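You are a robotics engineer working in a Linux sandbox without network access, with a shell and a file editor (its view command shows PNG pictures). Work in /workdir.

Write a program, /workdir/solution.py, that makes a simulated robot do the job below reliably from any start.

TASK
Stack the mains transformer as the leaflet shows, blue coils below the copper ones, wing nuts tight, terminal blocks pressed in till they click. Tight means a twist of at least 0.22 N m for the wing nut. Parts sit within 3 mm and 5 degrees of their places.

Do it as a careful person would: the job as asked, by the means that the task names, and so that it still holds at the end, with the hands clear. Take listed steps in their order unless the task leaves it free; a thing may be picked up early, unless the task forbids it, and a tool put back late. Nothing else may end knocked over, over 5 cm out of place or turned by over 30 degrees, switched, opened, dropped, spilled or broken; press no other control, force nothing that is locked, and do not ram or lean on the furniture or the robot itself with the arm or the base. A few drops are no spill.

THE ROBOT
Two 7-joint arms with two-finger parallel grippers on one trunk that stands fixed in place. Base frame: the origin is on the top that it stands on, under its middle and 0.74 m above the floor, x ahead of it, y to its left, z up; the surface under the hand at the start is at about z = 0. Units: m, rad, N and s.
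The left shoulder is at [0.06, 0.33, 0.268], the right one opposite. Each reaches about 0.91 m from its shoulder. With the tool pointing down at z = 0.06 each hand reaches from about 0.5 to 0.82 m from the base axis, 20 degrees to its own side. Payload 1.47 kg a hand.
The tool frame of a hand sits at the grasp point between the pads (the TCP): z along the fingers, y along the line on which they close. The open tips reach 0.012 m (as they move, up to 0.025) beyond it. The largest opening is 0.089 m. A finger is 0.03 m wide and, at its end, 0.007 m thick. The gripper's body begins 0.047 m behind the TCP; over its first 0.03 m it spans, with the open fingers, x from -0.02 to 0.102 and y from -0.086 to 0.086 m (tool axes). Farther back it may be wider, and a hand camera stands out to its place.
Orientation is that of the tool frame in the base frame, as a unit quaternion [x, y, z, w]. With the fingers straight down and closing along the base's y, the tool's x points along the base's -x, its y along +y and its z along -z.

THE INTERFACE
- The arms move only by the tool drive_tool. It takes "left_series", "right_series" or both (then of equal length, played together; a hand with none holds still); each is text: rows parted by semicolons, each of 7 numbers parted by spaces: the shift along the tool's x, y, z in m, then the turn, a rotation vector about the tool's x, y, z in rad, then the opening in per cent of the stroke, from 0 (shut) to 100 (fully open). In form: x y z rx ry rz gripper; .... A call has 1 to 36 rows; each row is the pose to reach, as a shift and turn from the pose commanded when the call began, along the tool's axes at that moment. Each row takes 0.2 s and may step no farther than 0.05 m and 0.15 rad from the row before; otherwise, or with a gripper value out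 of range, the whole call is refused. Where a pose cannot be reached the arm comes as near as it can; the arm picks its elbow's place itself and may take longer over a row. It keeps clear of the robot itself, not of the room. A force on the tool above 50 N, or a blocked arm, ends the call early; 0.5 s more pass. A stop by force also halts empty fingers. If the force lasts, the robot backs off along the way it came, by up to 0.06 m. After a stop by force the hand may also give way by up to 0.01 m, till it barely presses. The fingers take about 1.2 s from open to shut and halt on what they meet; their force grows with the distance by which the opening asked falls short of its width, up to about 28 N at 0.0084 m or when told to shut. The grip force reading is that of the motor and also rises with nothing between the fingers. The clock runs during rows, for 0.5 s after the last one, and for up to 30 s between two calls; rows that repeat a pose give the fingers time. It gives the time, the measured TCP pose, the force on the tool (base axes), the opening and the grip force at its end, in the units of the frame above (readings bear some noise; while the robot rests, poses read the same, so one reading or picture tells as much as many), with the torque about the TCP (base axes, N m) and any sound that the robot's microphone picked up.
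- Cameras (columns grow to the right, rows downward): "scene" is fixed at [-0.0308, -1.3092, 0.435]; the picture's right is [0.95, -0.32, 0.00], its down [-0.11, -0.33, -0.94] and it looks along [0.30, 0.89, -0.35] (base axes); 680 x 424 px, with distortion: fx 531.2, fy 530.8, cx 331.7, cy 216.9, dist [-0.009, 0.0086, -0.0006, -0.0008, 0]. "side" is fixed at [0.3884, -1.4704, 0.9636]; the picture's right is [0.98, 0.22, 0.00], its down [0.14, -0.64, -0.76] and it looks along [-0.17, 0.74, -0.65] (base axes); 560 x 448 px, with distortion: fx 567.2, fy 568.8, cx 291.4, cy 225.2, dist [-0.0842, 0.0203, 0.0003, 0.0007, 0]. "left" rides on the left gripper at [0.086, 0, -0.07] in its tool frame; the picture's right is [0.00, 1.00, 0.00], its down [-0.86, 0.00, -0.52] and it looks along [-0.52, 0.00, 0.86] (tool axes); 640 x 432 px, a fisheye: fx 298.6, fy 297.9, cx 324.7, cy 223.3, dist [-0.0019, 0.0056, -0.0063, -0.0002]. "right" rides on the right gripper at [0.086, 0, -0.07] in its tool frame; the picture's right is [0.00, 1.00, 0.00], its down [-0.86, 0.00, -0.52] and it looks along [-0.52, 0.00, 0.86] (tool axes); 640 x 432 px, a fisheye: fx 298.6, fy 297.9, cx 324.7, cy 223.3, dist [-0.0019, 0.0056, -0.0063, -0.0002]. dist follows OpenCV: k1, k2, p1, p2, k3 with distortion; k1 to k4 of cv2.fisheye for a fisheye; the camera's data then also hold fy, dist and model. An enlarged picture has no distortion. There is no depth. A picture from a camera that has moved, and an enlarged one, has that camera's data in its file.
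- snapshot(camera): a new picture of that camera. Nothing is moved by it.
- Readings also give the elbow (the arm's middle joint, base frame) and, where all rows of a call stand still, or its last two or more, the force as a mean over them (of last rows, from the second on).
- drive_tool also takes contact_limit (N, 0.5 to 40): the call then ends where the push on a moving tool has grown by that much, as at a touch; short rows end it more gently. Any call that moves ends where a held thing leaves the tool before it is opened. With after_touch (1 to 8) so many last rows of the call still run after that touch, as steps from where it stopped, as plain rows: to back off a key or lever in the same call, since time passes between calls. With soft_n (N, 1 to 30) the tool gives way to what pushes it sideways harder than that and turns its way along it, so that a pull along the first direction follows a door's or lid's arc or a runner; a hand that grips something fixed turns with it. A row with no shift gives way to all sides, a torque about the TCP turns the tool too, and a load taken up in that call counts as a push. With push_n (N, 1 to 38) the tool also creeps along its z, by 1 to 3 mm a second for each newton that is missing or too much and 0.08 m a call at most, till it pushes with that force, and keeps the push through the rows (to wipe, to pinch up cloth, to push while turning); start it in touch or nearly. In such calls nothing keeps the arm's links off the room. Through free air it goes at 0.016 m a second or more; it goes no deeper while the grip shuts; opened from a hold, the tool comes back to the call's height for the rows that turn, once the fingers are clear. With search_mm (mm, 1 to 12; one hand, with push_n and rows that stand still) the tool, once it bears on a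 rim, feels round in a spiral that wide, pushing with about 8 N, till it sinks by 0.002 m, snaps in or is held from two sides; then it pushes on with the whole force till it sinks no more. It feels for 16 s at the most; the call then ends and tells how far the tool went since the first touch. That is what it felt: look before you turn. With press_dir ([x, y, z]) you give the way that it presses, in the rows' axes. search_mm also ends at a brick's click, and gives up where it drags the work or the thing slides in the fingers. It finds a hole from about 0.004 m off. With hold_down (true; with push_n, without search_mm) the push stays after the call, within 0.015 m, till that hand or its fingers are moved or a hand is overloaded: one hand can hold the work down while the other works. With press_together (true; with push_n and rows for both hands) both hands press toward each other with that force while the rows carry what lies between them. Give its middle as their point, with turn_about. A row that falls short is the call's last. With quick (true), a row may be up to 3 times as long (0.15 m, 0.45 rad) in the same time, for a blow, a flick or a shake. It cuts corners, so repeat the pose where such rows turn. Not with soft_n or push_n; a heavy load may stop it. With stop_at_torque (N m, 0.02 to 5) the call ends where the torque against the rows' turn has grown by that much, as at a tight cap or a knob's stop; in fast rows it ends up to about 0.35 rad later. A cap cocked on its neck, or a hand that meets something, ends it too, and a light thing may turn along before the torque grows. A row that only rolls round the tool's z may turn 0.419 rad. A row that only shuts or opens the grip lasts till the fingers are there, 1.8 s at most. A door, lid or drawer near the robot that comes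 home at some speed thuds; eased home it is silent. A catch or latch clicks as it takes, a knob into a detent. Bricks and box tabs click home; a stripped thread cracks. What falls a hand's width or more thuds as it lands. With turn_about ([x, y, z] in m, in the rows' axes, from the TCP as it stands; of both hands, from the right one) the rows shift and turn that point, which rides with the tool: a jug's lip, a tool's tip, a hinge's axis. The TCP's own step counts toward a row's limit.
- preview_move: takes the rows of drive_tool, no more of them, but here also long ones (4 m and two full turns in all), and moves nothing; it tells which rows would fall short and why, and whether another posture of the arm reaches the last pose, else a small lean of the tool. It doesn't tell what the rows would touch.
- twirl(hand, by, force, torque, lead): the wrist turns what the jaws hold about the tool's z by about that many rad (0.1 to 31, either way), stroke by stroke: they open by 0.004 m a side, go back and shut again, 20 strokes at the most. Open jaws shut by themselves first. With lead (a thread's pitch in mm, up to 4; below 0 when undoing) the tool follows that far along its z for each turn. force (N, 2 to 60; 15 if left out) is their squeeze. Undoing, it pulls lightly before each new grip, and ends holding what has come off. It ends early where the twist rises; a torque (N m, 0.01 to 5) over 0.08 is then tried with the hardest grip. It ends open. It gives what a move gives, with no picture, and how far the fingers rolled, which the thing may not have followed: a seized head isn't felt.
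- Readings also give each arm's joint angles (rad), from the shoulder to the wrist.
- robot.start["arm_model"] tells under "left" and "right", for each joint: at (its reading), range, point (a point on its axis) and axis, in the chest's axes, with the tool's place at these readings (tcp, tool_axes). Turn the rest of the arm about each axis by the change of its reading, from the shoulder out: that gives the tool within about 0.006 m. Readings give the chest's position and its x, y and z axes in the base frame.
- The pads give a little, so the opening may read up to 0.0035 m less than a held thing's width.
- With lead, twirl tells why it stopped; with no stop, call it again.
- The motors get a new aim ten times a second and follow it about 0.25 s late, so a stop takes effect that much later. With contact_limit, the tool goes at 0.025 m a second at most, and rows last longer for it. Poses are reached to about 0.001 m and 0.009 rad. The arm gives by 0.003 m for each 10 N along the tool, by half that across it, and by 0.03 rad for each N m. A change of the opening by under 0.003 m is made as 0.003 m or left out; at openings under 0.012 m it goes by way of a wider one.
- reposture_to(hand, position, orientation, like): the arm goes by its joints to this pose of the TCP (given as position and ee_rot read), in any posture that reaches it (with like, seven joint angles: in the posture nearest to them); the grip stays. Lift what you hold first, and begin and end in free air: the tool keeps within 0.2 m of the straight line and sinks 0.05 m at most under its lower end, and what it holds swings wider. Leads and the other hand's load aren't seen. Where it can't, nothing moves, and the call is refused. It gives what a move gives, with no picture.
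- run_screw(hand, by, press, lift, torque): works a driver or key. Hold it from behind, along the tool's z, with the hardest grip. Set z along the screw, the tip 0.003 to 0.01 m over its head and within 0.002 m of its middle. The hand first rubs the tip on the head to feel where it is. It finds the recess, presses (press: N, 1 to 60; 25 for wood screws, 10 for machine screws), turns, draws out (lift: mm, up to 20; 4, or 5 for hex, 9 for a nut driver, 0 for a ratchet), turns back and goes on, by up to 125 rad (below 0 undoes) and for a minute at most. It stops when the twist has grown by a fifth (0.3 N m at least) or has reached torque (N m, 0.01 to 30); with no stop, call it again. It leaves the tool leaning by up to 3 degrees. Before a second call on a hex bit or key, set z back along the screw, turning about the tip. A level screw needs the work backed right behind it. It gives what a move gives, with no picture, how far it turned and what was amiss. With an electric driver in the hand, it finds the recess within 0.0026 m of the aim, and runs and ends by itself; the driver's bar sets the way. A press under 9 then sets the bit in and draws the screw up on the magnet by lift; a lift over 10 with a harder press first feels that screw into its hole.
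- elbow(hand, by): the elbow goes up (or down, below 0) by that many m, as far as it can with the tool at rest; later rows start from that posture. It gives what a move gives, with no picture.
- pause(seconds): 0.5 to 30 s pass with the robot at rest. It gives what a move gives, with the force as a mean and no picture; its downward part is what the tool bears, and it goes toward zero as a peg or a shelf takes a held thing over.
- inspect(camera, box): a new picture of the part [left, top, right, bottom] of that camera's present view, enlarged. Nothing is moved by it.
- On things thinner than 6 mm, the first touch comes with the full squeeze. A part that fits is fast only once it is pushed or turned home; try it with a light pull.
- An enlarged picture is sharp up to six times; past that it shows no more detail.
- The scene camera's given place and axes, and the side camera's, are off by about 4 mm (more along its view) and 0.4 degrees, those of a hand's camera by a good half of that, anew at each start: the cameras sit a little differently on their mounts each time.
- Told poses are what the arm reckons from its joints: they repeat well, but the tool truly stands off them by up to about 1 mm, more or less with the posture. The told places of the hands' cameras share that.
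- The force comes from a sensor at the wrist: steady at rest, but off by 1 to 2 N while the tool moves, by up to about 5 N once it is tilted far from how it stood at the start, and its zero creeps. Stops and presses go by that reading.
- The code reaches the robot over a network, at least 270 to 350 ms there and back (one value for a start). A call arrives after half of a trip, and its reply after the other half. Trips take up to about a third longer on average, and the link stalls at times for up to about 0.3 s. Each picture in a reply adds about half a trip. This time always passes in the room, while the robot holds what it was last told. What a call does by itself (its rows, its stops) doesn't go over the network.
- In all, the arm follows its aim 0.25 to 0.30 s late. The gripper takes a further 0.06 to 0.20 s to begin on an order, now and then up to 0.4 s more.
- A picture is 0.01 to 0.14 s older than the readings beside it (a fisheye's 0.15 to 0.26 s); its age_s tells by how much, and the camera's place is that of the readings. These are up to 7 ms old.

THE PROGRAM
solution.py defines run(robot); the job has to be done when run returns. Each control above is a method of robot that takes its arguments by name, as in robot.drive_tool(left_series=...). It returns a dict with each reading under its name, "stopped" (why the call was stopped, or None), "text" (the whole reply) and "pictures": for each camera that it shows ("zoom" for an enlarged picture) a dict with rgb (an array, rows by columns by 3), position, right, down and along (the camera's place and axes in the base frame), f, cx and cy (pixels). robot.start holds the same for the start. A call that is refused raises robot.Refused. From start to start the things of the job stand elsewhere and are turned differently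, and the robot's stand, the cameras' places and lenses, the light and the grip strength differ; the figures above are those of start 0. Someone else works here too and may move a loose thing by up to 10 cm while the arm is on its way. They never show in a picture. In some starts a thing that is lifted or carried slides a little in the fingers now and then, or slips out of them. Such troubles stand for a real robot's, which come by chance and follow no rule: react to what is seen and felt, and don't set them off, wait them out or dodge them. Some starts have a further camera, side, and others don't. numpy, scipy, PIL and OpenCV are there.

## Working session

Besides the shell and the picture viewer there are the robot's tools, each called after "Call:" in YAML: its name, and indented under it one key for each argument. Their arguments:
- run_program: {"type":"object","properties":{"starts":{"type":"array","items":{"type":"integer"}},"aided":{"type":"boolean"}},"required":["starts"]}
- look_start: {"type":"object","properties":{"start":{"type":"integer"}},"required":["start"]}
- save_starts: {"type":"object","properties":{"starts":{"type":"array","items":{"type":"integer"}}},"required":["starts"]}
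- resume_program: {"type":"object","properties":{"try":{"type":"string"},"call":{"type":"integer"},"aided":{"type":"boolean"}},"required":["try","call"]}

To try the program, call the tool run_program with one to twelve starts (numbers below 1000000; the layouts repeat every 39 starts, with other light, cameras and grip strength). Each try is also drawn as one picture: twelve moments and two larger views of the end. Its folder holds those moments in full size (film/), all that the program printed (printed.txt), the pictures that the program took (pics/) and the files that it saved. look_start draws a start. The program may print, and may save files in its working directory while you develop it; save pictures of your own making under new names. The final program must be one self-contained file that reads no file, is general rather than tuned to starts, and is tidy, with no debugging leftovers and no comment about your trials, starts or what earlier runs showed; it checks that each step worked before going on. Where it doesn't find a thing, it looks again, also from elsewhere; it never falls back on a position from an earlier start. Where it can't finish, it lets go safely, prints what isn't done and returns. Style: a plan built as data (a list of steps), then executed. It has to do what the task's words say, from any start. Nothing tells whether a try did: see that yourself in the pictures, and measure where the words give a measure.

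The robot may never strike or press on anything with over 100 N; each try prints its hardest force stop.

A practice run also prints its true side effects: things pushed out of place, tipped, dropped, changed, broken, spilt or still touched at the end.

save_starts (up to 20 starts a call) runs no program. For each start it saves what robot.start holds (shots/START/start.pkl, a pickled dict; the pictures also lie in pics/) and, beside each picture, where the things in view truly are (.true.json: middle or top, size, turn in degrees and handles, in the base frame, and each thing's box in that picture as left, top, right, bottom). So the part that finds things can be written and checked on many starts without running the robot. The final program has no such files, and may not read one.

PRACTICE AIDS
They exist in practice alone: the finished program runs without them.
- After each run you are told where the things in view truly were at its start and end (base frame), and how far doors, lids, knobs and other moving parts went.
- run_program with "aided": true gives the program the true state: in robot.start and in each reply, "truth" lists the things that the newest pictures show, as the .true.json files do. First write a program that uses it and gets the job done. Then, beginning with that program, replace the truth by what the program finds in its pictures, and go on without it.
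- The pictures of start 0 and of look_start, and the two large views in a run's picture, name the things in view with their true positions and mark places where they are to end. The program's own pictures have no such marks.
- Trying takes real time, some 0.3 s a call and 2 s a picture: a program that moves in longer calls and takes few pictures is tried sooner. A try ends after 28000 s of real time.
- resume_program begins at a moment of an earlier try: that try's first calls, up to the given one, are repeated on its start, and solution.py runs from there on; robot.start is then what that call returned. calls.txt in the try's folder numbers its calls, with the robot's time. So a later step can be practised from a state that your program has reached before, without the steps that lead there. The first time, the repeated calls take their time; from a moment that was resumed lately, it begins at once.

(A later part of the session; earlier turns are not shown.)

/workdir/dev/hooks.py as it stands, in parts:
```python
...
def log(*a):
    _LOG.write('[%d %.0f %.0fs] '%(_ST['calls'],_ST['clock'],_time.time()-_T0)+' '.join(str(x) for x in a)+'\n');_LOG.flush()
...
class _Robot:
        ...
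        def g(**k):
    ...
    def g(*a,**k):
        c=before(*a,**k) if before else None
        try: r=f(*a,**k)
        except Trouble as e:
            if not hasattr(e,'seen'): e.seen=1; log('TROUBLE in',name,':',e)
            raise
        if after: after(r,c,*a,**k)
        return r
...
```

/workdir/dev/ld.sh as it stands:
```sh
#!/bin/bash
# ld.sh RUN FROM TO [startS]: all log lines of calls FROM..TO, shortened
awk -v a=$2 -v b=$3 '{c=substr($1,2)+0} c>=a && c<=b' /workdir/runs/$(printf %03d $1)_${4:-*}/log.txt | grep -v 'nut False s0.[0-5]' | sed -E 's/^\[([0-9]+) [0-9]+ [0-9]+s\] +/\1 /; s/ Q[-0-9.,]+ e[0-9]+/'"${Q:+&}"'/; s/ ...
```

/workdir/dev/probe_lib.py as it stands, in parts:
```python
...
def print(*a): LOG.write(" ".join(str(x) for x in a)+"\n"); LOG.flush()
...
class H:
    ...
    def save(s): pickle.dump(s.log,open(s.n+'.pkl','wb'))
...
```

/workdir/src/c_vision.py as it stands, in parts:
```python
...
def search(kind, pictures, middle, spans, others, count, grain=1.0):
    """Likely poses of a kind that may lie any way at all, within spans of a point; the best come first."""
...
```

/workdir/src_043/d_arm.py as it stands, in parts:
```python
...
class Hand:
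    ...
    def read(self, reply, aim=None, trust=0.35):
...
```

Call:
run_program:
  starts: [40,44,47,52,54,57,58,78,89,80,84,92]

```text
start 40: the program ran to its end; ended at 2684 s after 1211 calls; force stops 0; side effects: none; picture: runs/043_start40/film.png
truly, at the start (base frame, m): transformer core middle [0.382, -0.173, 0.075], turned -160.0 degrees; iron yoke middle [0.438, 0.224, 0.012], turned -134.0 degrees; clamp bar middle [0.215, -0.109, 0.016], turned -106.0 degrees; fibre spacer middle [0.371, 0.069, 0.02], turned -116.0 degrees; primary coil middle [0.208, 0.094, 0.014], turned 59.0 degrees; fibre spacer middle [0.333, -0.006, 0.02], turned -116.0 degrees; secondary coil middle [0.561, -0.399, 0.014], turned 38.0 degrees; stud sleeve middle [0.375, -0.37, 0.057], turned -92.0 degrees; steel washer middle [0.245, -0.365, 0.02], turned -92.0 degrees; fibre spacer middle [0.446, 0.032, 0.02], turned -116.0 degrees; primary coil middle [0.229, 0.246, 0.014], turned -28.0 degrees; fibre spacer middle [0.409, -0.043, 0.02], turned -116.0 degrees; secondary coil middle [0.148, -0.559, 0.014], turned 138.0 degrees; stud sleeve middle [0.37, -0.489, 0.057], turned -92.0 degrees; steel washer middle [0.241, -0.484, 0.02], turned -92.0 degrees; wing nut middle [0.162, -0.481, 0.008], turned -95.0 degrees
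truly, at the end (base frame, m): transformer core middle [0.381, -0.173, 0.075], turned -160.0 degrees; iron yoke middle [0.382, -0.173, 0.115], turned -160.0 degrees; clamp bar middle [0.381, -0.173, 0.131], turned 20.0 degrees; fibre spacer middle [0.346, -0.186, 0.071], turned 109.0 degrees; primary coil middle [0.417, -0.16, 0.054], turned 20.0 degrees; fibre spacer middle [0.346, -0.186, 0.037], turned 110.0 degrees; secondary coil middle [0.417, -0.161, 0.088], turned 110.0 degrees; stud sleeve middle [0.458, -0.146, 0.081], turned -95.0 degrees; steel washer middle [0.459, -0.146, 0.137], turned -49.0 degrees; fibre spacer middle [0.417, -0.16, 0.071], turned -160.0 degrees; primary coil middle [0.346, -0.186, 0.054], turned -71.0 degrees; fibre spacer middle [0.417, -0.16, 0.037], turned 110.0 degrees; secondary coil middle [0.346, -0.186, 0.088], turned -160.0 degrees; stud sleeve middle [0.305, -0.201, 0.081], turned -32.0 degrees; steel washer middle [0.306, -0.2, 0.137], turned -33.0 degrees; wing nut middle [0.305, -0.201, 0.149], turned 156.0 degrees
the spacer slipped from the fingers; looking for it
the right arm finds no way there; trying again
the spacer slipped from the fingers; looking for it
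the yoke slipped from the fingers; looking for it
the fingers did not close on the nut; trying again
the nut is not where it was; looking for it
the fingers did not close on the nut; trying again
the nut lies a little differently; trying again
the right arm fell short; trying again
the nut is not seen where it was put; looking for it
the terminal lies a little differently; trying again
the terminal slipped from the fingers; looking for it
the terminal lies a little differently; trying again
the terminal lies a little differently; trying again

start 44: the program ran to its end; ended at 2135 s after 1011 calls; force stops 0; side effects: none; picture: runs/043_start44/film.png
truly, at the start (base frame, m): transformer core middle [0.329, -0.191, 0.075], turned -91.0 degrees; iron yoke middle [0.451, -0.209, 0.012], turned -156.0 degrees; clamp bar middle [0.234, -0.15, 0.016], turned -90.0 degrees; fibre spacer middle [0.244, 0.115, 0.02], turned -108.0 degrees; primary coil middle [0.277, 0.284, 0.014], turned -114.0 degrees; fibre spacer middle [0.218, 0.035, 0.02], turned -108.0 degrees; secondary coil middle [0.348, -0.555, 0.014], turned 16.0 degrees; stud sleeve middle [0.364, -0.345, 0.057], turned -87.0 degrees; steel washer middle [0.234, -0.353, 0.02], turned -87.0 degrees; fibre spacer middle [0.324, 0.089, 0.02], turned -108.0 degrees; primary coil middle [0.419, 0.209, 0.014], turned -52.0 degrees; fibre spacer middle [0.298, 0.009, 0.02], turned -108.0 degrees; secondary coil middle [0.257, -0.56, 0.014], turned 65.0 degrees; stud sleeve middle [0.371, -0.465, 0.057], turned -87.0 degrees; steel washer middle [0.241, -0.473, 0.02], turned -87.0 degrees; wing nut middle [0.214, -0.271, 0.008], turned 12.0 degrees
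truly, at the end (base frame, m): transformer core middle [0.329, -0.191, 0.075], turned -91.0 degrees; iron yoke middle [0.33, -0.191, 0.115], turned -91.0 degrees; clamp bar middle [0.329, -0.191, 0.131], turned -91.0 degrees; fibre spacer middle [0.329, -0.229, 0.071], turned 89.0 degrees; primary coil middle [0.329, -0.229, 0.054], turned 90.0 degrees; fibre spacer middle [0.329, -0.229, 0.037], turned 179.0 degrees; secondary coil middle [0.33, -0.153, 0.088], turned -1.0 degrees; stud sleeve middle [0.33, -0.11, 0.081], turned -42.0 degrees; steel washer middle [0.331, -0.11, 0.137], turned -25.0 degrees; fibre spacer middle [0.33, -0.153, 0.071], turned -91.0 degrees; primary coil middle [0.33, -0.153, 0.054], turned -1.0 degrees; fibre spacer middle [0.33, -0.153, 0.037], turned -91.0 degrees; secondary coil middle [0.329, -0.229, 0.088], turned 179.0 degrees; stud sleeve middle [0.328, -0.272, 0.081], turned -47.0 degrees; steel washer middle [0.328, -0.272, 0.137], turned -54.0 degrees; wing nut middle [0.33, -0.11, 0.149], turned -102.0 degrees
the copper coil stops short of its seat; trying again
the fingers did not close on the nut; trying again
the nut is not where it was; looking for it
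the right arm fell short; trying again
the left arm finds no way there; trying again
the terminal lies a little differently; trying again
the terminal lies a little differently; trying again
the terminal lies a little differently; trying again

start 47: the program ran to its end; ended at 2014 s after 909 calls; force stops 0; side effects: none; picture: runs/043_start47/film.png
truly, at the start (base frame, m): transformer core middle [0.405, 0.098, 0.075], turned 66.0 degrees; iron yoke middle [0.095, 0.174, 0.012], turned -112.0 degrees; clamp bar middle [0.24, 0.113, 0.016], turned -126.0 degrees; fibre spacer middle [0.196, 0.367, 0.02], turned -97.0 degrees; primary coil middle [0.26, 0.451, 0.014], turned 86.0 degrees; fibre spacer middle [0.186, 0.284, 0.02], turned -97.0 degrees; secondary coil middle [0.461, -0.13, 0.014], turned 97.0 degrees; stud sleeve middle [0.378, -0.068, 0.057], turned -94.0 degrees; steel washer middle [0.248, -0.06, 0.02], turned -94.0 degrees; fibre spacer middle [0.28, 0.357, 0.02], turned -97.0 degrees; primary coil middle [0.39, 0.347, 0.014], turned -131.0 degrees; fibre spacer middle [0.269, 0.273, 0.02], turned -97.0 degrees; secondary coil middle [0.259, -0.294, 0.014], turned -64.0 degrees; stud sleeve middle [0.37, -0.188, 0.057], turned -94.0 degrees; steel washer middle [0.241, -0.179, 0.02], turned -94.0 degrees; wing nut middle [0.243, -0.365, 0.008], turned 105.0 degrees
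truly, at the end (base frame, m): transformer core middle [0.405, 0.098, 0.075], turned 66.0 degrees; iron yoke middle [0.405, 0.099, 0.115], turned 66.0 degrees; clamp bar middle [0.406, 0.099, 0.131], turned -114.0 degrees; fibre spacer middle [0.39, 0.064, 0.071], turned -114.0 degrees; primary coil middle [0.39, 0.063, 0.054], turned 66.0 degrees; fibre spacer middle [0.389, 0.064, 0.037], turned 66.0 degrees; secondary coil middle [0.421, 0.133, 0.088], turned 66.0 degrees; stud sleeve middle [0.438, 0.172, 0.081], turned -73.0 degrees; steel washer middle [0.439, 0.172, 0.137], turned -92.0 degrees; fibre spacer middle [0.421, 0.133, 0.071], turned -114.0 degrees; primary coil middle [0.421, 0.133, 0.054], turned -24.0 degrees; fibre spacer middle [0.421, 0.133, 0.037], turned -114.0 degrees; secondary coil middle [0.39, 0.063, 0.088], turned 66.0 degrees; stud sleeve middle [0.373, 0.025, 0.081], turned -166.0 degrees; steel washer middle [0.373, 0.024, 0.137], turned -113.0 degrees; wing nut middle [0.372, 0.024, 0.149], turned 176.0 degrees
the sleeve slipped from the fingers; looking for it
the terminal lies a little differently; trying again
the terminal lies a little differently; trying again
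the terminal lies a little differently; trying again

start 52: the program ran to its end; ended at 2151 s after 989 calls; force stops 0; side effects: none; picture: runs/043_start52/film.png
truly, at the start (base frame, m): transformer core middle [0.37, -0.083, 0.075], turned 7.0 degrees; iron yoke middle [0.451, 0.031, 0.012], turned 33.0 degrees; clamp bar middle [0.224, -0.066, 0.016], turned -94.0 degrees; fibre spacer middle [0.268, 0.207, 0.02], turned -98.0 degrees; primary coil middle [0.142, 0.203, 0.014], turned -127.0 degrees; fibre spacer middle [0.256, 0.124, 0.02], turned -98.0 degrees; secondary coil middle [0.148, -0.418, 0.014], turned 134.0 degrees; stud sleeve middle [0.442, -0.276, 0.057], turned -93.0 degrees; steel washer middle [0.312, -0.269, 0.02], turned -93.0 degrees; fibre spacer middle [0.351, 0.195, 0.02], turned -98.0 degrees; primary coil middle [0.442, 0.223, 0.014], turned 34.0 degrees; fibre spacer middle [0.339, 0.112, 0.02], turned -98.0 degrees; secondary coil middle [0.142, -0.219, 0.014], turned 146.0 degrees; stud sleeve middle [0.435, -0.396, 0.057], turned -93.0 degrees; steel washer middle [0.305, -0.389, 0.02], turned -93.0 degrees; wing nut middle [0.152, 0.014, 0.008], turned -21.0 degrees
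truly, at the end (base frame, m): transformer core middle [0.37, -0.083, 0.075], turned 7.0 degrees; iron yoke middle [0.371, -0.082, 0.115], turned 7.0 degrees; clamp bar middle [0.371, -0.082, 0.131], turned -173.0 degrees; fibre spacer middle [0.332, -0.087, 0.071], turned -173.0 degrees; primary coil middle [0.333, -0.087, 0.054], turned 7.0 degrees; fibre spacer middle [0.333, -0.087, 0.037], turned 7.0 degrees; secondary coil middle [0.332, -0.087, 0.088], turned -173.0 degrees; stud sleeve middle [0.451, -0.073, 0.081], turned -75.0 degrees; steel washer middle [0.451, -0.073, 0.137], turned -127.0 degrees; fibre spacer middle [0.408, -0.077, 0.071], turned -173.0 degrees; primary coil middle [0.408, -0.078, 0.054], turned 7.0 degrees; fibre spacer middle [0.408, -0.078, 0.037], turned -173.0 degrees; secondary coil middle [0.408, -0.079, 0.088], turned 7.0 degrees; stud sleeve middle [0.289, -0.092, 0.081], turned -24.0 degrees; steel washer middle [0.29, -0.091, 0.137], turned -31.0 degrees; wing nut middle [0.29, -0.092, 0.149], turned -109.0 degrees
the blue coil is not where it was; looking for it
the nut lies a little differently; trying again
the nut is not seen where it was put; looking for it
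the terminal lies a little differently; trying again
the terminal lies a little differently; trying again
the terminal lies a little differently; trying again

start 54: the program ran to its end; ended at 2543 s after 1106 calls; force stops 0; side effects: none; picture: runs/043_start54/film.png
truly, at the start (base frame, m): transformer core middle [0.335, -0.077, 0.075], turned 81.0 degrees; iron yoke middle [0.436, 0.222, 0.012], turned 134.0 degrees; clamp bar middle [0.196, -0.095, 0.016], turned -64.0 degrees; fibre spacer middle [0.249, 0.189, 0.02], turned -82.0 degrees; primary coil middle [0.386, 0.34, 0.014], turned -34.0 degrees; fibre spacer middle [0.26, 0.106, 0.02], turned -82.0 degrees; secondary coil middle [0.464, -0.374, 0.014], turned 158.0 degrees; stud sleeve middle [0.385, -0.24, 0.057], turned -90.0 degrees; steel washer middle [0.255, -0.24, 0.02], turned -90.0 degrees; fibre spacer middle [0.332, 0.201, 0.02], turned -82.0 degrees; primary coil middle [0.159, 0.117, 0.014], turned -171.0 degrees; fibre spacer middle [0.344, 0.117, 0.02], turned -82.0 degrees; secondary coil middle [0.476, -0.465, 0.014], turned 170.0 degrees; stud sleeve middle [0.385, -0.36, 0.057], turned -90.0 degrees; steel washer middle [0.255, -0.36, 0.02], turned -90.0 degrees; wing nut middle [0.201, -0.383, 0.008], turned 47.0 degrees
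truly, at the end (base frame, m): transformer core middle [0.335, -0.077, 0.075], turned 81.0 degrees; iron yoke middle [0.335, -0.077, 0.115], turned 81.0 degrees; clamp bar middle [0.334, -0.077, 0.131], turned -99.0 degrees; fibre spacer middle [0.329, -0.114, 0.071], turned -99.0 degrees; primary coil middle [0.328, -0.115, 0.054], turned -99.0 degrees; fibre spacer middle [0.328, -0.115, 0.037], turned -99.0 degrees; secondary coil middle [0.341, -0.04, 0.088], turned -99.0 degrees; stud sleeve middle [0.348, 0.004, 0.081], turned -63.0 degrees; steel washer middle [0.348, 0.003, 0.137], turned -144.0 degrees; fibre spacer middle [0.341, -0.04, 0.071], turned -99.0 degrees; primary coil middle [0.341, -0.039, 0.054], turned -99.0 degrees; fibre spacer middle [0.341, -0.039, 0.037], turned -99.0 degrees; secondary coil middle [0.329, -0.114, 0.088], turned -99.0 degrees; stud sleeve middle [0.322, -0.157, 0.081], turned -64.0 degrees; steel washer middle [0.322, -0.157, 0.137], turned -35.0 degrees; wing nut middle [0.322, -0.157, 0.149], turned -106.0 degrees
the nut lies a little differently; trying again
the nut slipped from the fingers; looking for it
the nut slipped from the fingers; looking for it
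the nut slipped from the fingers; looking for it
the nut is not seen where it was put; looking for it
the terminal lies a little differently; trying again
the terminal lies a little differently; trying again

start 57: the program ran to its end; ended at 2469 s after 1122 calls; force stops 0; side effects: none; picture: runs/043_start57/film.png
truly, at the start (base frame, m): transformer core middle [0.323, -0.128, 0.075], turned 86.0 degrees; iron yoke middle [0.351, 0.184, 0.012], turned 3.0 degrees; clamp bar middle [0.198, -0.128, 0.016], turned -74.0 degrees; fibre spacer middle [0.298, 0.113, 0.02], turned -94.0 degrees; primary coil middle [0.199, 0.185, 0.014], turned 139.0 degrees; fibre spacer middle [0.293, 0.029, 0.02], turned -94.0 degrees; secondary coil middle [0.594, -0.386, 0.014], turned -102.0 degrees; stud sleeve middle [0.399, -0.341, 0.057], turned -91.0 degrees; steel washer middle [0.269, -0.34, 0.02], turned -91.0 degrees; fibre spacer middle [0.382, 0.107, 0.02], turned -94.0 degrees; primary coil middle [0.196, 0.286, 0.014], turned 122.0 degrees; fibre spacer middle [0.376, 0.023, 0.02], turned -94.0 degrees; secondary coil middle [0.346, -0.545, 0.014], turned 17.0 degrees; stud sleeve middle [0.398, -0.461, 0.057], turned -91.0 degrees; steel washer middle [0.268, -0.46, 0.02], turned -91.0 degrees; wing nut middle [0.379, -0.4, 0.018], turned -66.0 degrees
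truly, at the end (base frame, m): transformer core middle [0.323, -0.128, 0.075], turned 86.0 degrees; iron yoke middle [0.323, -0.129, 0.115], turned -94.0 degrees; clamp bar middle [0.322, -0.128, 0.131], turned -95.0 degrees; fibre spacer middle [0.326, -0.09, 0.071], turned -94.0 degrees; primary coil middle [0.326, -0.09, 0.054], turned 176.0 degrees; fibre spacer middle [0.326, -0.09, 0.037], turned -94.0 degrees; secondary coil middle [0.326, -0.091, 0.088], turned 86.0 degrees; stud sleeve middle [0.329, -0.047, 0.081], turned -50.0 degrees; steel washer middle [0.329, -0.046, 0.137], turned -51.0 degrees; fibre spacer middle [0.32, -0.166, 0.071], turned 176.0 degrees; primary coil middle [0.32, -0.166, 0.054], turned 86.0 degrees; fibre spacer middle [0.32, -0.166, 0.037], turned 176.0 degrees; secondary coil middle [0.32, -0.167, 0.088], turned 176.0 degrees; stud sleeve middle [0.316, -0.209, 0.081], turned -46.0 degrees; steel washer middle [0.317, -0.208, 0.137], turned -66.0 degrees; wing nut middle [0.329, -0.047, 0.149], turned -76.0 degrees
the bar slipped from the fingers; looking for it
the nut lies a little differently; trying again
the terminal lies a little differently; trying again
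the terminal slipped from the fingers; looking for it
the terminal slipped from the fingers; looking for it
the terminal lies a little differently; trying again

start 58: the program ran to its end; ended at 1800 s after 857 calls; force stops 0; side effects: none; picture: runs/043_start58/film.png
truly, at the start (base frame, m): transformer core middle [0.368, -0.141, 0.075], turned -1.0 degrees; iron yoke middle [0.414, 0.148, 0.012], turned -72.0 degrees; clamp bar middle [0.222, -0.172, 0.016], turned -84.0 degrees; fibre spacer middle [0.249, 0.103, 0.02], turned -88.0 degrees; primary coil middle [0.316, 0.279, 0.014], turned -74.0 degrees; fibre spacer middle [0.252, 0.019, 0.02], turned -88.0 degrees; secondary coil middle [0.501, -0.524, 0.014], turned 29.0 degrees; stud sleeve middle [0.381, -0.346, 0.057], turned -99.0 degrees; steel washer middle [0.252, -0.325, 0.02], turned -99.0 degrees; fibre spacer middle [0.333, 0.105, 0.02], turned -88.0 degrees; primary coil middle [0.06, 0.102, 0.014], turned -158.0 degrees; fibre spacer middle [0.336, 0.021, 0.02], turned -88.0 degrees; secondary coil middle [0.29, -0.591, 0.014], turned 97.0 degrees; stud sleeve middle [0.361, -0.465, 0.057], turned -99.0 degrees; steel washer middle [0.233, -0.444, 0.02], turned -99.0 degrees; wing nut middle [0.157, -0.249, 0.008], turned 118.0 degrees
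truly, at the end (base frame, m): transformer core middle [0.368, -0.141, 0.075], turned -1.0 degrees; iron yoke middle [0.369, -0.141, 0.115], turned 179.0 degrees; clamp bar middle [0.368, -0.141, 0.131], turned -1.0 degrees; fibre spacer middle [0.407, -0.141, 0.071], turned 179.0 degrees; primary coil middle [0.407, -0.141, 0.054], turned 179.0 degrees; fibre spacer middle [0.407, -0.142, 0.037], turned 179.0 degrees; secondary coil middle [0.331, -0.141, 0.088], turned 89.0 degrees; stud sleeve middle [0.287, -0.14, 0.081], turned -57.0 degrees; steel washer middle [0.288, -0.14, 0.137], turned -58.0 degrees; fibre spacer middle [0.331, -0.14, 0.071], turned 179.0 degrees; primary coil middle [0.331, -0.14, 0.054], turned 179.0 degrees; fibre spacer middle [0.33, -0.141, 0.037], turned 179.0 degrees; secondary coil middle [0.406, -0.142, 0.088], turned 179.0 degrees; stud sleeve middle [0.45, -0.142, 0.081], turned -39.0 degrees; steel washer middle [0.449, -0.142, 0.137], turned -38.0 degrees; wing nut middle [0.287, -0.14, 0.149], turned -8.0 degrees
the nut is not seen where it was put; looking for it
the terminal lies a little differently; trying again
the terminal lies a little differently; trying again

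start 78: the program ran to its end; ended at 2005 s after 945 calls; force stops 0; side effects: none; picture: runs/043_start78/film.png
truly, at the start (base frame, m): transformer core middle [0.422, -0.392, 0.075], turned 94.0 degrees; iron yoke middle [0.138, -0.065, 0.012], turned -20.0 degrees; clamp bar middle [0.186, -0.334, 0.016], turned -110.0 degrees; fibre spacer middle [0.337, -0.035, 0.02], turned -117.0 degrees; primary coil middle [0.51, 0.037, 0.014], turned 101.0 degrees; fibre spacer middle [0.299, -0.11, 0.02], turned -117.0 degrees; secondary coil middle [0.374, -0.798, 0.014], turned 50.0 degrees; stud sleeve middle [0.297, -0.556, 0.057], turned -99.0 degrees; steel washer middle [0.169, -0.535, 0.02], turned -99.0 degrees; fibre spacer middle [0.412, -0.073, 0.02], turned -117.0 degrees; primary coil middle [0.083, -0.224, 0.014], turned -26.0 degrees; fibre spacer middle [0.374, -0.148, 0.02], turned -117.0 degrees; secondary coil middle [0.167, -0.792, 0.014], turned -158.0 degrees; stud sleeve middle [0.277, -0.674, 0.057], turned -99.0 degrees; steel washer middle [0.149, -0.653, 0.02], turned -99.0 degrees; wing nut middle [0.281, -0.265, 0.008], turned -124.0 degrees
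truly, at the end (base frame, m): transformer core middle [0.422, -0.392, 0.075], turned 94.0 degrees; iron yoke middle [0.423, -0.392, 0.115], turned -86.0 degrees; clamp bar middle [0.422, -0.393, 0.131], turned 94.0 degrees; fibre spacer middle [0.425, -0.43, 0.071], turned 94.0 degrees; primary coil middle [0.424, -0.43, 0.054], turned 4.0 degrees; fibre spacer middle [0.425, -0.431, 0.037], turned 94.0 degrees; secondary coil middle [0.42, -0.355, 0.088], turned 4.0 degrees; stud sleeve middle [0.416, -0.312, 0.081], turned -51.0 degrees; steel washer middle [0.417, -0.312, 0.137], turned -65.0 degrees; fibre spacer middle [0.42, -0.355, 0.071], turned -86.0 degrees; primary coil middle [0.42, -0.355, 0.054], turned 4.0 degrees; fibre spacer middle [0.42, -0.355, 0.037], turned -86.0 degrees; secondary coil middle [0.425, -0.431, 0.088], turned 4.0 degrees; stud sleeve middle [0.428, -0.473, 0.081], turned -65.0 degrees; steel washer middle [0.428, -0.474, 0.137], turned -110.0 degrees; wing nut middle [0.416, -0.312, 0.149], turned -2.0 degrees
the terminal lies a little differently; trying again
the terminal lies a little differently; trying again
the terminal slipped from the fingers; looking for it

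start 89: the program ran to its end; ended at 2784 s after 1160 calls; force stops 0; side effects: none; picture: runs/043_start89/film.png
truly, at the start (base frame, m): transformer core middle [0.319, -0.038, 0.075], turned -83.0 degrees; iron yoke middle [0.426, 0.208, 0.012], turned 79.0 degrees; clamp bar middle [0.209, -0.016, 0.016], turned -83.0 degrees; fibre spacer middle [0.227, 0.219, 0.02], turned -91.0 degrees; primary coil middle [0.35, 0.365, 0.014], turned 39.0 degrees; fibre spacer middle [0.226, 0.135, 0.02], turned -91.0 degrees; secondary coil middle [0.082, -0.193, 0.014], turned 127.0 degrees; stud sleeve middle [0.385, -0.203, 0.057], turned -83.0 degrees; steel washer middle [0.257, -0.22, 0.02], turned -83.0 degrees; fibre spacer middle [0.311, 0.218, 0.02], turned -91.0 degrees; primary coil middle [0.427, -0.018, 0.014], turned 65.0 degrees; fibre spacer middle [0.31, 0.134, 0.02], turned -91.0 degrees; secondary coil middle [0.459, -0.439, 0.014], turned 23.0 degrees; stud sleeve middle [0.401, -0.322, 0.057], turned -83.0 degrees; steel washer middle [0.272, -0.339, 0.02], turned -83.0 degrees; wing nut middle [0.248, -0.451, 0.008], turned -91.0 degrees
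truly, at the end (base frame, m): transformer core middle [0.319, -0.038, 0.075], turned -83.0 degrees; iron yoke middle [0.32, -0.037, 0.115], turned 97.0 degrees; clamp bar middle [0.319, -0.038, 0.131], turned -83.0 degrees; fibre spacer middle [0.325, -0.075, 0.071], turned -83.0 degrees; primary coil middle [0.325, -0.075, 0.054], turned -83.0 degrees; fibre spacer middle [0.324, -0.075, 0.037], turned 97.0 degrees; secondary coil middle [0.315, 0.0, 0.088], turned 7.0 degrees; stud sleeve middle [0.31, 0.042, 0.081], turned -47.0 degrees; steel washer middle [0.31, 0.042, 0.137], turned -135.0 degrees; fibre spacer middle [0.315, 0.0, 0.071], turned -83.0 degrees; primary coil middle [0.315, 0.0, 0.054], turned 97.0 degrees; fibre spacer middle [0.315, 0.0, 0.037], turned -83.0 degrees; secondary coil middle [0.324, -0.076, 0.088], turned 97.0 degrees; stud sleeve middle [0.33, -0.118, 0.081], turned -45.0 degrees; steel washer middle [0.33, -0.118, 0.137], turned -44.0 degrees; wing nut middle [0.309, 0.043, 0.149], turned 167.0 degrees
the nut is not where it was; looking for it
the nut is not seen where it was put; looking for it
the right arm finds no way there; trying again
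the terminal lies a little differently; trying again
the terminal lies a little differently; trying again

start 80: the program ran to its end; ended at 2131 s after 973 calls; force stops 0; side effects: none; picture: runs/043_start80/film.png
truly, at the start (base frame, m): transformer core middle [0.335, -0.024, 0.075], turned -91.0 degrees; iron yoke middle [0.183, 0.233, 0.012], turned 104.0 degrees; clamp bar middle [0.225, -0.063, 0.016], turned -109.0 degrees; fibre spacer middle [0.271, 0.226, 0.02], turned -91.0 degrees; primary coil middle [0.312, 0.361, 0.014], turned 99.0 degrees; fibre spacer middle [0.269, 0.142, 0.02], turned -91.0 degrees; secondary coil middle [0.57, -0.291, 0.014], turned -158.0 degrees; stud sleeve middle [0.39, -0.249, 0.057], turned -84.0 degrees; steel washer middle [0.261, -0.262, 0.02], turned -84.0 degrees; fibre spacer middle [0.355, 0.224, 0.02], turned -91.0 degrees; primary coil middle [0.449, 0.305, 0.014], turned 105.0 degrees; fibre spacer middle [0.353, 0.14, 0.02], turned -91.0 degrees; secondary coil middle [0.316, -0.472, 0.014], turned -47.0 degrees; stud sleeve middle [0.402, -0.369, 0.057], turned -84.0 degrees; steel washer middle [0.273, -0.382, 0.02], turned -84.0 degrees; wing nut middle [0.198, -0.213, 0.008], turned -20.0 degrees
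truly, at the end (base frame, m): transformer core middle [0.335, -0.024, 0.075], turned -91.0 degrees; iron yoke middle [0.335, -0.025, 0.115], turned -91.0 degrees; clamp bar middle [0.335, -0.025, 0.131], turned -91.0 degrees; fibre spacer middle [0.334, -0.062, 0.071], turned -91.0 degrees; primary coil middle [0.334, -0.062, 0.054], turned -1.0 degrees; fibre spacer middle [0.334, -0.062, 0.037], turned 180.0 degrees; secondary coil middle [0.335, 0.013, 0.088], turned -91.0 degrees; stud sleeve middle [0.336, 0.056, 0.081], turned -40.0 degrees; steel washer middle [0.336, 0.056, 0.137], turned -129.0 degrees; fibre spacer middle [0.335, 0.014, 0.071], turned -91.0 degrees; primary coil middle [0.335, 0.013, 0.054], turned 179.0 degrees; fibre spacer middle [0.335, 0.013, 0.037], turned -91.0 degrees; secondary coil middle [0.335, -0.063, 0.088], turned 89.0 degrees; stud sleeve middle [0.333, -0.106, 0.081], turned -24.0 degrees; steel washer middle [0.334, -0.105, 0.137], turned -21.0 degrees; wing nut middle [0.336, 0.057, 0.149], turned -70.0 degrees
the spacer slipped from the fingers; looking for it
the nut slipped from the fingers; looking for it
the nut slipped from the fingers; looking for it
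the terminal lies a little differently; trying again
the terminal lies a little differently; trying again

start 84: the program ran to its end; ended at 1889 s after 920 calls; force stops 0; side effects: none; picture: runs/043_start84/film.png
truly, at the start (base frame, m): transformer core middle [0.37, -0.293, 0.075], turned 10.0 degrees; iron yoke middle [0.424, -0.106, 0.012], turned -86.0 degrees; clamp bar middle [0.216, -0.241, 0.016], turned -99.0 degrees; fibre spacer middle [0.249, -0.011, 0.02], turned -86.0 degrees; primary coil middle [0.129, -0.069, 0.014], turned 73.0 degrees; fibre spacer middle [0.255, -0.094, 0.02], turned -86.0 degrees; secondary coil middle [0.139, -0.486, 0.014], turned -44.0 degrees; stud sleeve middle [0.388, -0.45, 0.057], turned -103.0 degrees; steel washer middle [0.261, -0.421, 0.02], turned -103.0 degrees; fibre spacer middle [0.333, -0.005, 0.02], turned -86.0 degrees; primary coil middle [0.356, 0.167, 0.014], turned -84.0 degrees; fibre spacer middle [0.339, -0.089, 0.02], turned -86.0 degrees; secondary coil middle [0.496, -0.675, 0.014], turned -91.0 degrees; stud sleeve middle [0.36, -0.567, 0.057], turned -103.0 degrees; steel washer middle [0.234, -0.538, 0.02], turned -103.0 degrees; wing nut middle [0.405, -0.641, 0.008], turned -28.0 degrees
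truly, at the end (base frame, m): transformer core middle [0.37, -0.293, 0.075], turned 10.0 degrees; iron yoke middle [0.37, -0.292, 0.115], turned -170.0 degrees; clamp bar middle [0.37, -0.292, 0.131], turned 10.0 degrees; fibre spacer middle [0.333, -0.3, 0.071], turned -170.0 degrees; primary coil middle [0.408, -0.285, 0.054], turned 100.0 degrees; fibre spacer middle [0.333, -0.3, 0.037], turned -170.0 degrees; secondary coil middle [0.407, -0.286, 0.088], turned 10.0 degrees; stud sleeve middle [0.449, -0.278, 0.081], turned -77.0 degrees; steel washer middle [0.45, -0.278, 0.137], turned -56.0 degrees; fibre spacer middle [0.407, -0.286, 0.071], turned -170.0 degrees; primary coil middle [0.333, -0.3, 0.054], turned 100.0 degrees; fibre spacer middle [0.408, -0.285, 0.037], turned -80.0 degrees; secondary coil middle [0.333, -0.3, 0.088], turned -80.0 degrees; stud sleeve middle [0.29, -0.307, 0.081], turned -49.0 degrees; steel washer middle [0.291, -0.306, 0.137], turned -56.0 degrees; wing nut middle [0.29, -0.307, 0.149], turned -27.0 degrees
the fingers met something beside the copper coil; trying again
the copper coil is not where it was; looking for it
the copper coil stops short of its seat; trying again
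the terminal lies a little differently; trying again

start 92: the program ran to its end; ended at 1674 s after 818 calls; force stops 0; side effects: none; picture: runs/043_start92/film.png
truly, at the start (base frame, m): transformer core middle [0.33, -0.188, 0.075], turned -88.0 degrees; iron yoke middle [0.114, 0.034, 0.012], turned -126.0 degrees; clamp bar middle [0.218, -0.124, 0.016], turned -86.0 degrees; fibre spacer middle [0.268, 0.115, 0.02], turned -77.0 degrees; primary coil middle [0.592, 0.071, 0.014], turned -49.0 degrees; fibre spacer middle [0.288, 0.033, 0.02], turned -77.0 degrees; secondary coil middle [0.532, -0.497, 0.014], turned -140.0 degrees; stud sleeve middle [0.389, -0.339, 0.057], turned -89.0 degrees; steel washer middle [0.259, -0.341, 0.02], turned -89.0 degrees; fibre spacer middle [0.35, 0.134, 0.02], turned -77.0 degrees; primary coil middle [0.262, 0.216, 0.014], turned 10.0 degrees; fibre spacer middle [0.369, 0.053, 0.02], turned -77.0 degrees; secondary coil middle [0.15, -0.555, 0.014], turned -101.0 degrees; stud sleeve middle [0.391, -0.459, 0.057], turned -89.0 degrees; steel washer middle [0.261, -0.461, 0.02], turned -89.0 degrees; wing nut middle [0.409, -0.053, 0.008], turned 69.0 degrees
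truly, at the end (base frame, m): transformer core middle [0.33, -0.188, 0.075], turned -88.0 degrees; iron yoke middle [0.331, -0.189, 0.115], turned -88.0 degrees; clamp bar middle [0.33, -0.188, 0.131], turned -88.0 degrees; fibre spacer middle [0.329, -0.15, 0.071], turned -88.0 degrees; primary coil middle [0.329, -0.15, 0.054], turned -88.0 degrees; fibre spacer middle [0.329, -0.15, 0.037], turned 2.0 degrees; secondary coil middle [0.329, -0.15, 0.088], turned -178.0 degrees; stud sleeve middle [0.326, -0.108, 0.081], turned -42.0 degrees; steel washer middle [0.328, -0.107, 0.137], turned -56.0 degrees; fibre spacer middle [0.332, -0.226, 0.071], turned -88.0 degrees; primary coil middle [0.331, -0.226, 0.054], turned -178.0 degrees; fibre spacer middle [0.332, -0.227, 0.037], turned -88.0 degrees; secondary coil middle [0.332, -0.226, 0.088], turned 2.0 degrees; stud sleeve middle [0.332, -0.27, 0.081], turned -56.0 degrees; steel washer middle [0.333, -0.269, 0.137], turned -65.0 degrees; wing nut middle [0.327, -0.107, 0.149], turned -7.0 degrees
the terminal lies a little differently; trying again
the terminal lies a little differently; trying again
```

```bash
cd /workdir && python3 - <<'E'
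from PIL import Image
import glob,json
im=Image.open('runs/043_start40/film.png');print(im.size)
print(Image.open(sorted(glob.glob('runs/043_start40/film/*'))[-1]).size)
print(sorted(glob.glob('runs/043_start40/pics/*'))[-4:])
E
grep -c -i snap runs/043_start*/log.txt | tr '\n' ' '; grep -h -E "twist|TIGHT" runs/043_start40/log.txt | head -3; W=140 bash dev/ld.sh 43 1190 1211 start40
```

```text
(1280, 1000)
(640, 400)
['runs/043_start40/pics/981_zoom.json', 'runs/043_start40/pics/981_zoom.png', 'runs/043_start40/pics/997_zoom.json', 'runs/043_start40/pics/997_zoom.png']
runs/043_start40/log.txt:2 runs/043_start44/log.txt:2 runs/043_start47/log.txt:2 runs/043_start52/log.txt:2 runs/043_start54/log.txt:2 runs/043_start57/log.txt:2 runs/043_start58/log.txt:2 runs/043_start78/log.txt:2 runs/043_start80/log.txt:2 runs/043_start84/log.txt:2 runs/043_start89/log.txt:2 runs/043_start92/log.txt:2 1191 . r 7  (357.1 -134.7 207.5 h20 l0) op 52.0 g0 F [0.3, 0.3, 0.3] Tz -0.02  
1192 measure#353 bar True s1.08 (381.2 -173.8 131.7 y-160.3 t0.0) moved [0.07 0.08 0.72] 0.0deg
1194 . r 25  (343.8 -430.3 107.5 h-94 l0) op 30.0 g0 F [0.3, 0.4, 0.4] Tz -0.02  
1195 measure#354 terminal True s1.12 (344.6 -429.9 18.1 y86.2 t0.1) moved [ 0.99  0.42 -0.  ] 0.4deg
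1195 measure#355 terminal False s0.51 (343.6 -430.3 19.1 y85.9 t0.0) moved [0. 0. 0.] 0.0deg
1195 measure#356 terminal True s0.66 (344.6 -430.5 19.1 y86.2 t0.0) moved [ 1.01 -0.23 -0.  ] 0.3deg
1195 measure#357 terminal False s0.46 (343.6 -430.3 19.1 y85.9 t0.0) moved [0. 0. 0.] 0.0deg
1195 measure#358 terminal True s0.69 (344.6 -430.5 19.1 y-93.8 t0.0) moved [ 0.96 -0.22 -0.01] 0.3deg
1195 measure#359 terminal False s0.54 (343.6 -430.3 19.1 y-94.1 t0.0) moved [0. 0. 0.] 0.0deg
1195 measure#360 terminal True s1.11 (344.6 -429.9 18.1 y-93.7 t0.0) moved [ 1.04  0.41 -0.  ] 0.4deg
1195 measure#361 terminal False s0.42 (343.6 -430.3 19.1 y-94.1 t0.0) moved [0. 0. 0.] 0.0deg
1196 . r 2  (344.5 -430.0 82.1 h-94 l0) op 30.0 g0 F [0.3, 0.4, 0.0] Tz -0.01  
1197 . r 15 {'cl': 3} (345.4 -429.8 41.8 h-94 l0) op 30.0 g0 F [0.2, 0.3, 0.4] Tz -0.01  
1198 . r 6 {'cl': 2} (344.9 -429.8 37.3 h-94 l0) op 30.0 g0 F [0.2, 0.4, 0.3] Tz -0.01  
1199 . r 2  (344.8 -429.9 37.4 h-94 l-0) op 18.0 g28 F [0.3, 0.4, 0.4] Tz -0.02  
1200 . r 2  (345.0 -429.6 77.7 h-94 l-0) op 18.0 g28 F [0.2, 0.4, 0.2] Tz -0.01  
1202 . r 23  (400.9 -166.7 182.8 h20 l0) op 18.0 g28 F [0.2, 0.3, 0.2] Tz -0.01  
1203 LOAD#362 terminal held s1.08 [-0.29  0.14 -0.22] [0.02 0.4  0.01]
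1204 measure#363 bar True s1.06 (381.2 -173.7 131.7 y-160.3 t0.0) moved [0.05 0.04 0.72] 0.0deg
1205 . r 25 {'cl': 2} (401.3 -166.4 164.3 h20 l-0) op 18.0 g27 F [0.2, 0.5, 1.0] Tz -0.01 stop 25 (right)
1206 . r 3 {'push_n': 26, 'search_mm': 4} (400.9 -167.2 162.9 h20 l1) op 18.0 g28 F [1.0, 0.8, 0.2] Tz 0.05 stop 3 (right): it sank and bear
1207 . r 2  (400.9 -167.3 162.9 h19 l1) op 24.0 g0 F [0.4, 0.2, 0.4] Tz -0.01  
1208 . r 2  (400.2 -167.3 205.3 h19 l1) op 24.0 g0 F [0.2, 0.3, 0.4] Tz -0.01  
1209 . r 2  (400.2 -167.3 205.2 h20 l1) op 42.0 g0 F [0.3, 0.3, 0.6] Tz -0.01  
1209 > withdraw
1211 . r 24  (182.2 -647.6 357.3 h-69 l-0) op 42.0 g0 F [0.2, 0.5, 0.4] Tz -0.01  
1211 END
```

View /workdir/runs/043_start40/film.png

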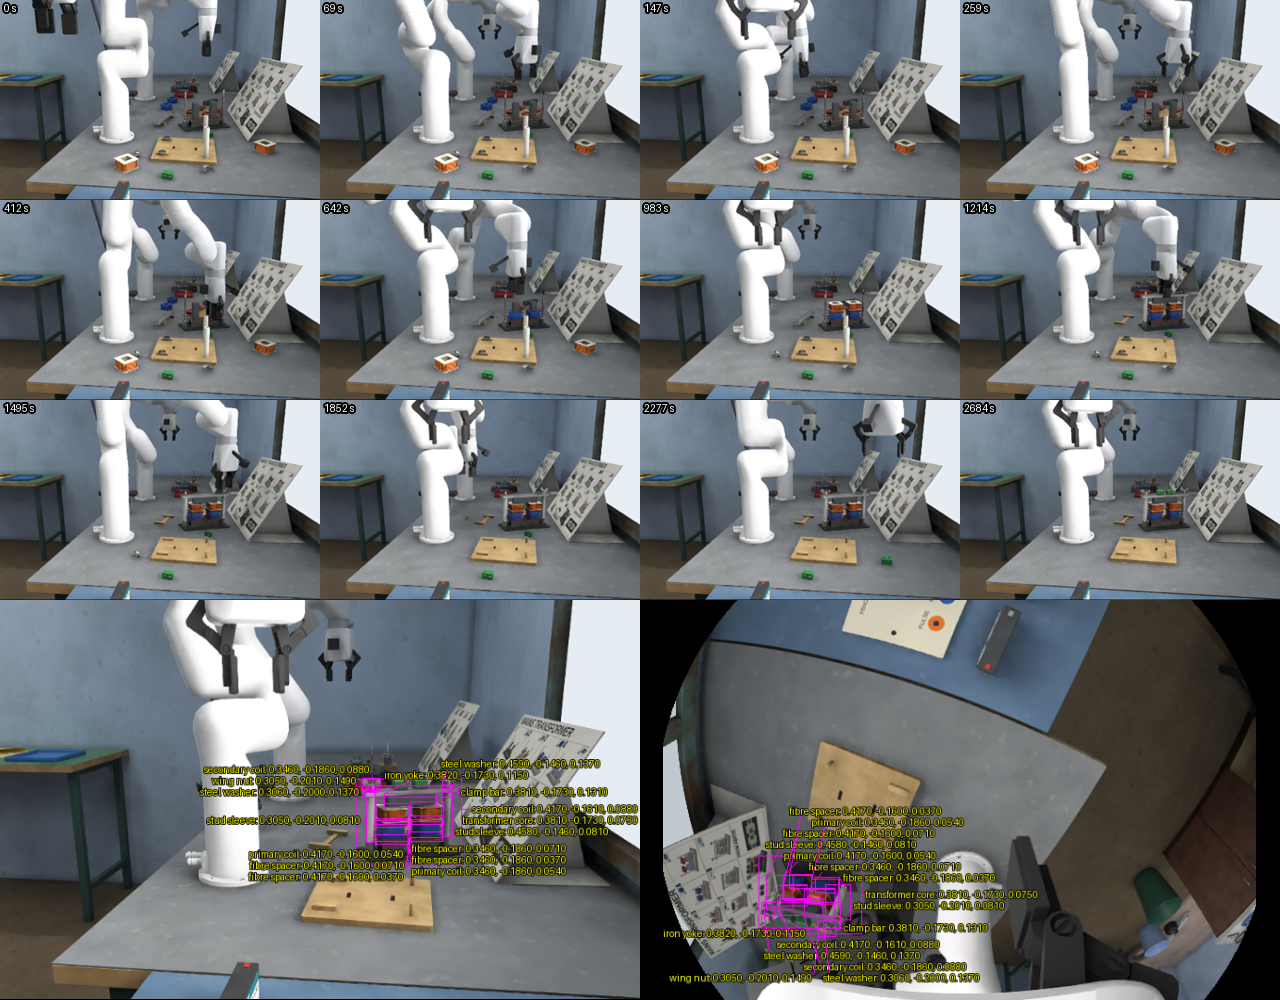

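```bash
cd /workdir && cat > dev/ends.py <<'E'
# ends.py RUN : last frame (cropped round the green terminals' stack) and last zoom of each start
import sys,glob,cv2,numpy as np,re,json
from PIL import Image,ImageDraw
ds=sorted(glob.glob(f'/workdir/runs/{int(sys.argv[1]):03d}_start*'),key=lambda d:int(d.split('start')[1]))
tiles=[]
for d in ds:
    z=max(glob.glob(d+'/pics/*_zoom.png'),key=lambda f:int(f.split('/')[-1].split('_')[0]))
    fs=sorted(glob.glob(d+'/film/*'));a=np.array(Image.open(fs[-1]).convert('RGB')).astype(int);b=np.array(Image.open(fs[0]).convert('RGB')).astype(int)
    def blue(x): return (x[...,2]>1.7*x[...,0]+10)&(x[...,2]>1.35*x[...,1])
    m=cv2.blur((blue(a)&(abs(a-b).sum(2)>40)).astype(np.float32),(31,13));y,x=np.unravel_index(m.argmax(),m.shape)
    c=Image.fromarray(a.astype(np.uint8)).crop((x-62,y-80,x+62,y+44)).resize((250,250),Image.LANCZOS)
    t=Image.new('RGB',(500,250));t.paste(c,(0,0));t.paste(Image.open(z).convert('RGB').resize((250,250),Image.LANCZOS),(250,0))
    ImageDraw.Draw(t).text((3,3),d.split('_')[-1],fill='yellow');tiles.append(t)
M=Image.new('RGB',(1500,250*((len(tiles)+2)//3)))
for k,t in enumerate(tiles): M.paste(t,(500*(k%3),250*(k//3)))
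M.save('/workdir/pics/ends.png')
E
python3 dev/ends.py 43
for d in runs/043_start*; do echo -n "${d#runs/} "; python3 - $d <<'E'
import sys,re
L=open(sys.argv[1]+'/log.txt').read().split('\n');out=[];last=None
for l in L:
    m=re.search(r'op ([\d.]+) g(\d+) F .* Tz ([-\d.]+)',l)
    if m:
        if last and float(m[1])>40 and last[0]<6 and last[1]>0.3: out.append(last[1])
        last=(float(m[1]),float(m[3]))
print(out)
E
done
```

```text
043_start40 [0.43, 0.47, 0.43, 0.56]
043_start44 [0.42, 0.41, 0.44, 0.49]
043_start47 [0.47, 0.46, 0.4, 0.45]
043_start52 [0.44, 0.45, 0.44, 0.48]
043_start54 [0.41, 0.45, 0.42, 0.46]
043_start57 [0.38, 0.44, 0.43, 0.5]
043_start58 [0.37, 0.45, 0.42, 0.42]
043_start78 [0.38, 0.37, 0.42, 0.45]
043_start80 [0.37, 0.45, 0.44, 0.48]
043_start84 [0.4, 0.43, 0.47, 0.47]
043_start89 [0.42, 0.44, 0.41, 0.48]
043_start92 [0.37, 0.49, 0.43, 0.51]
```

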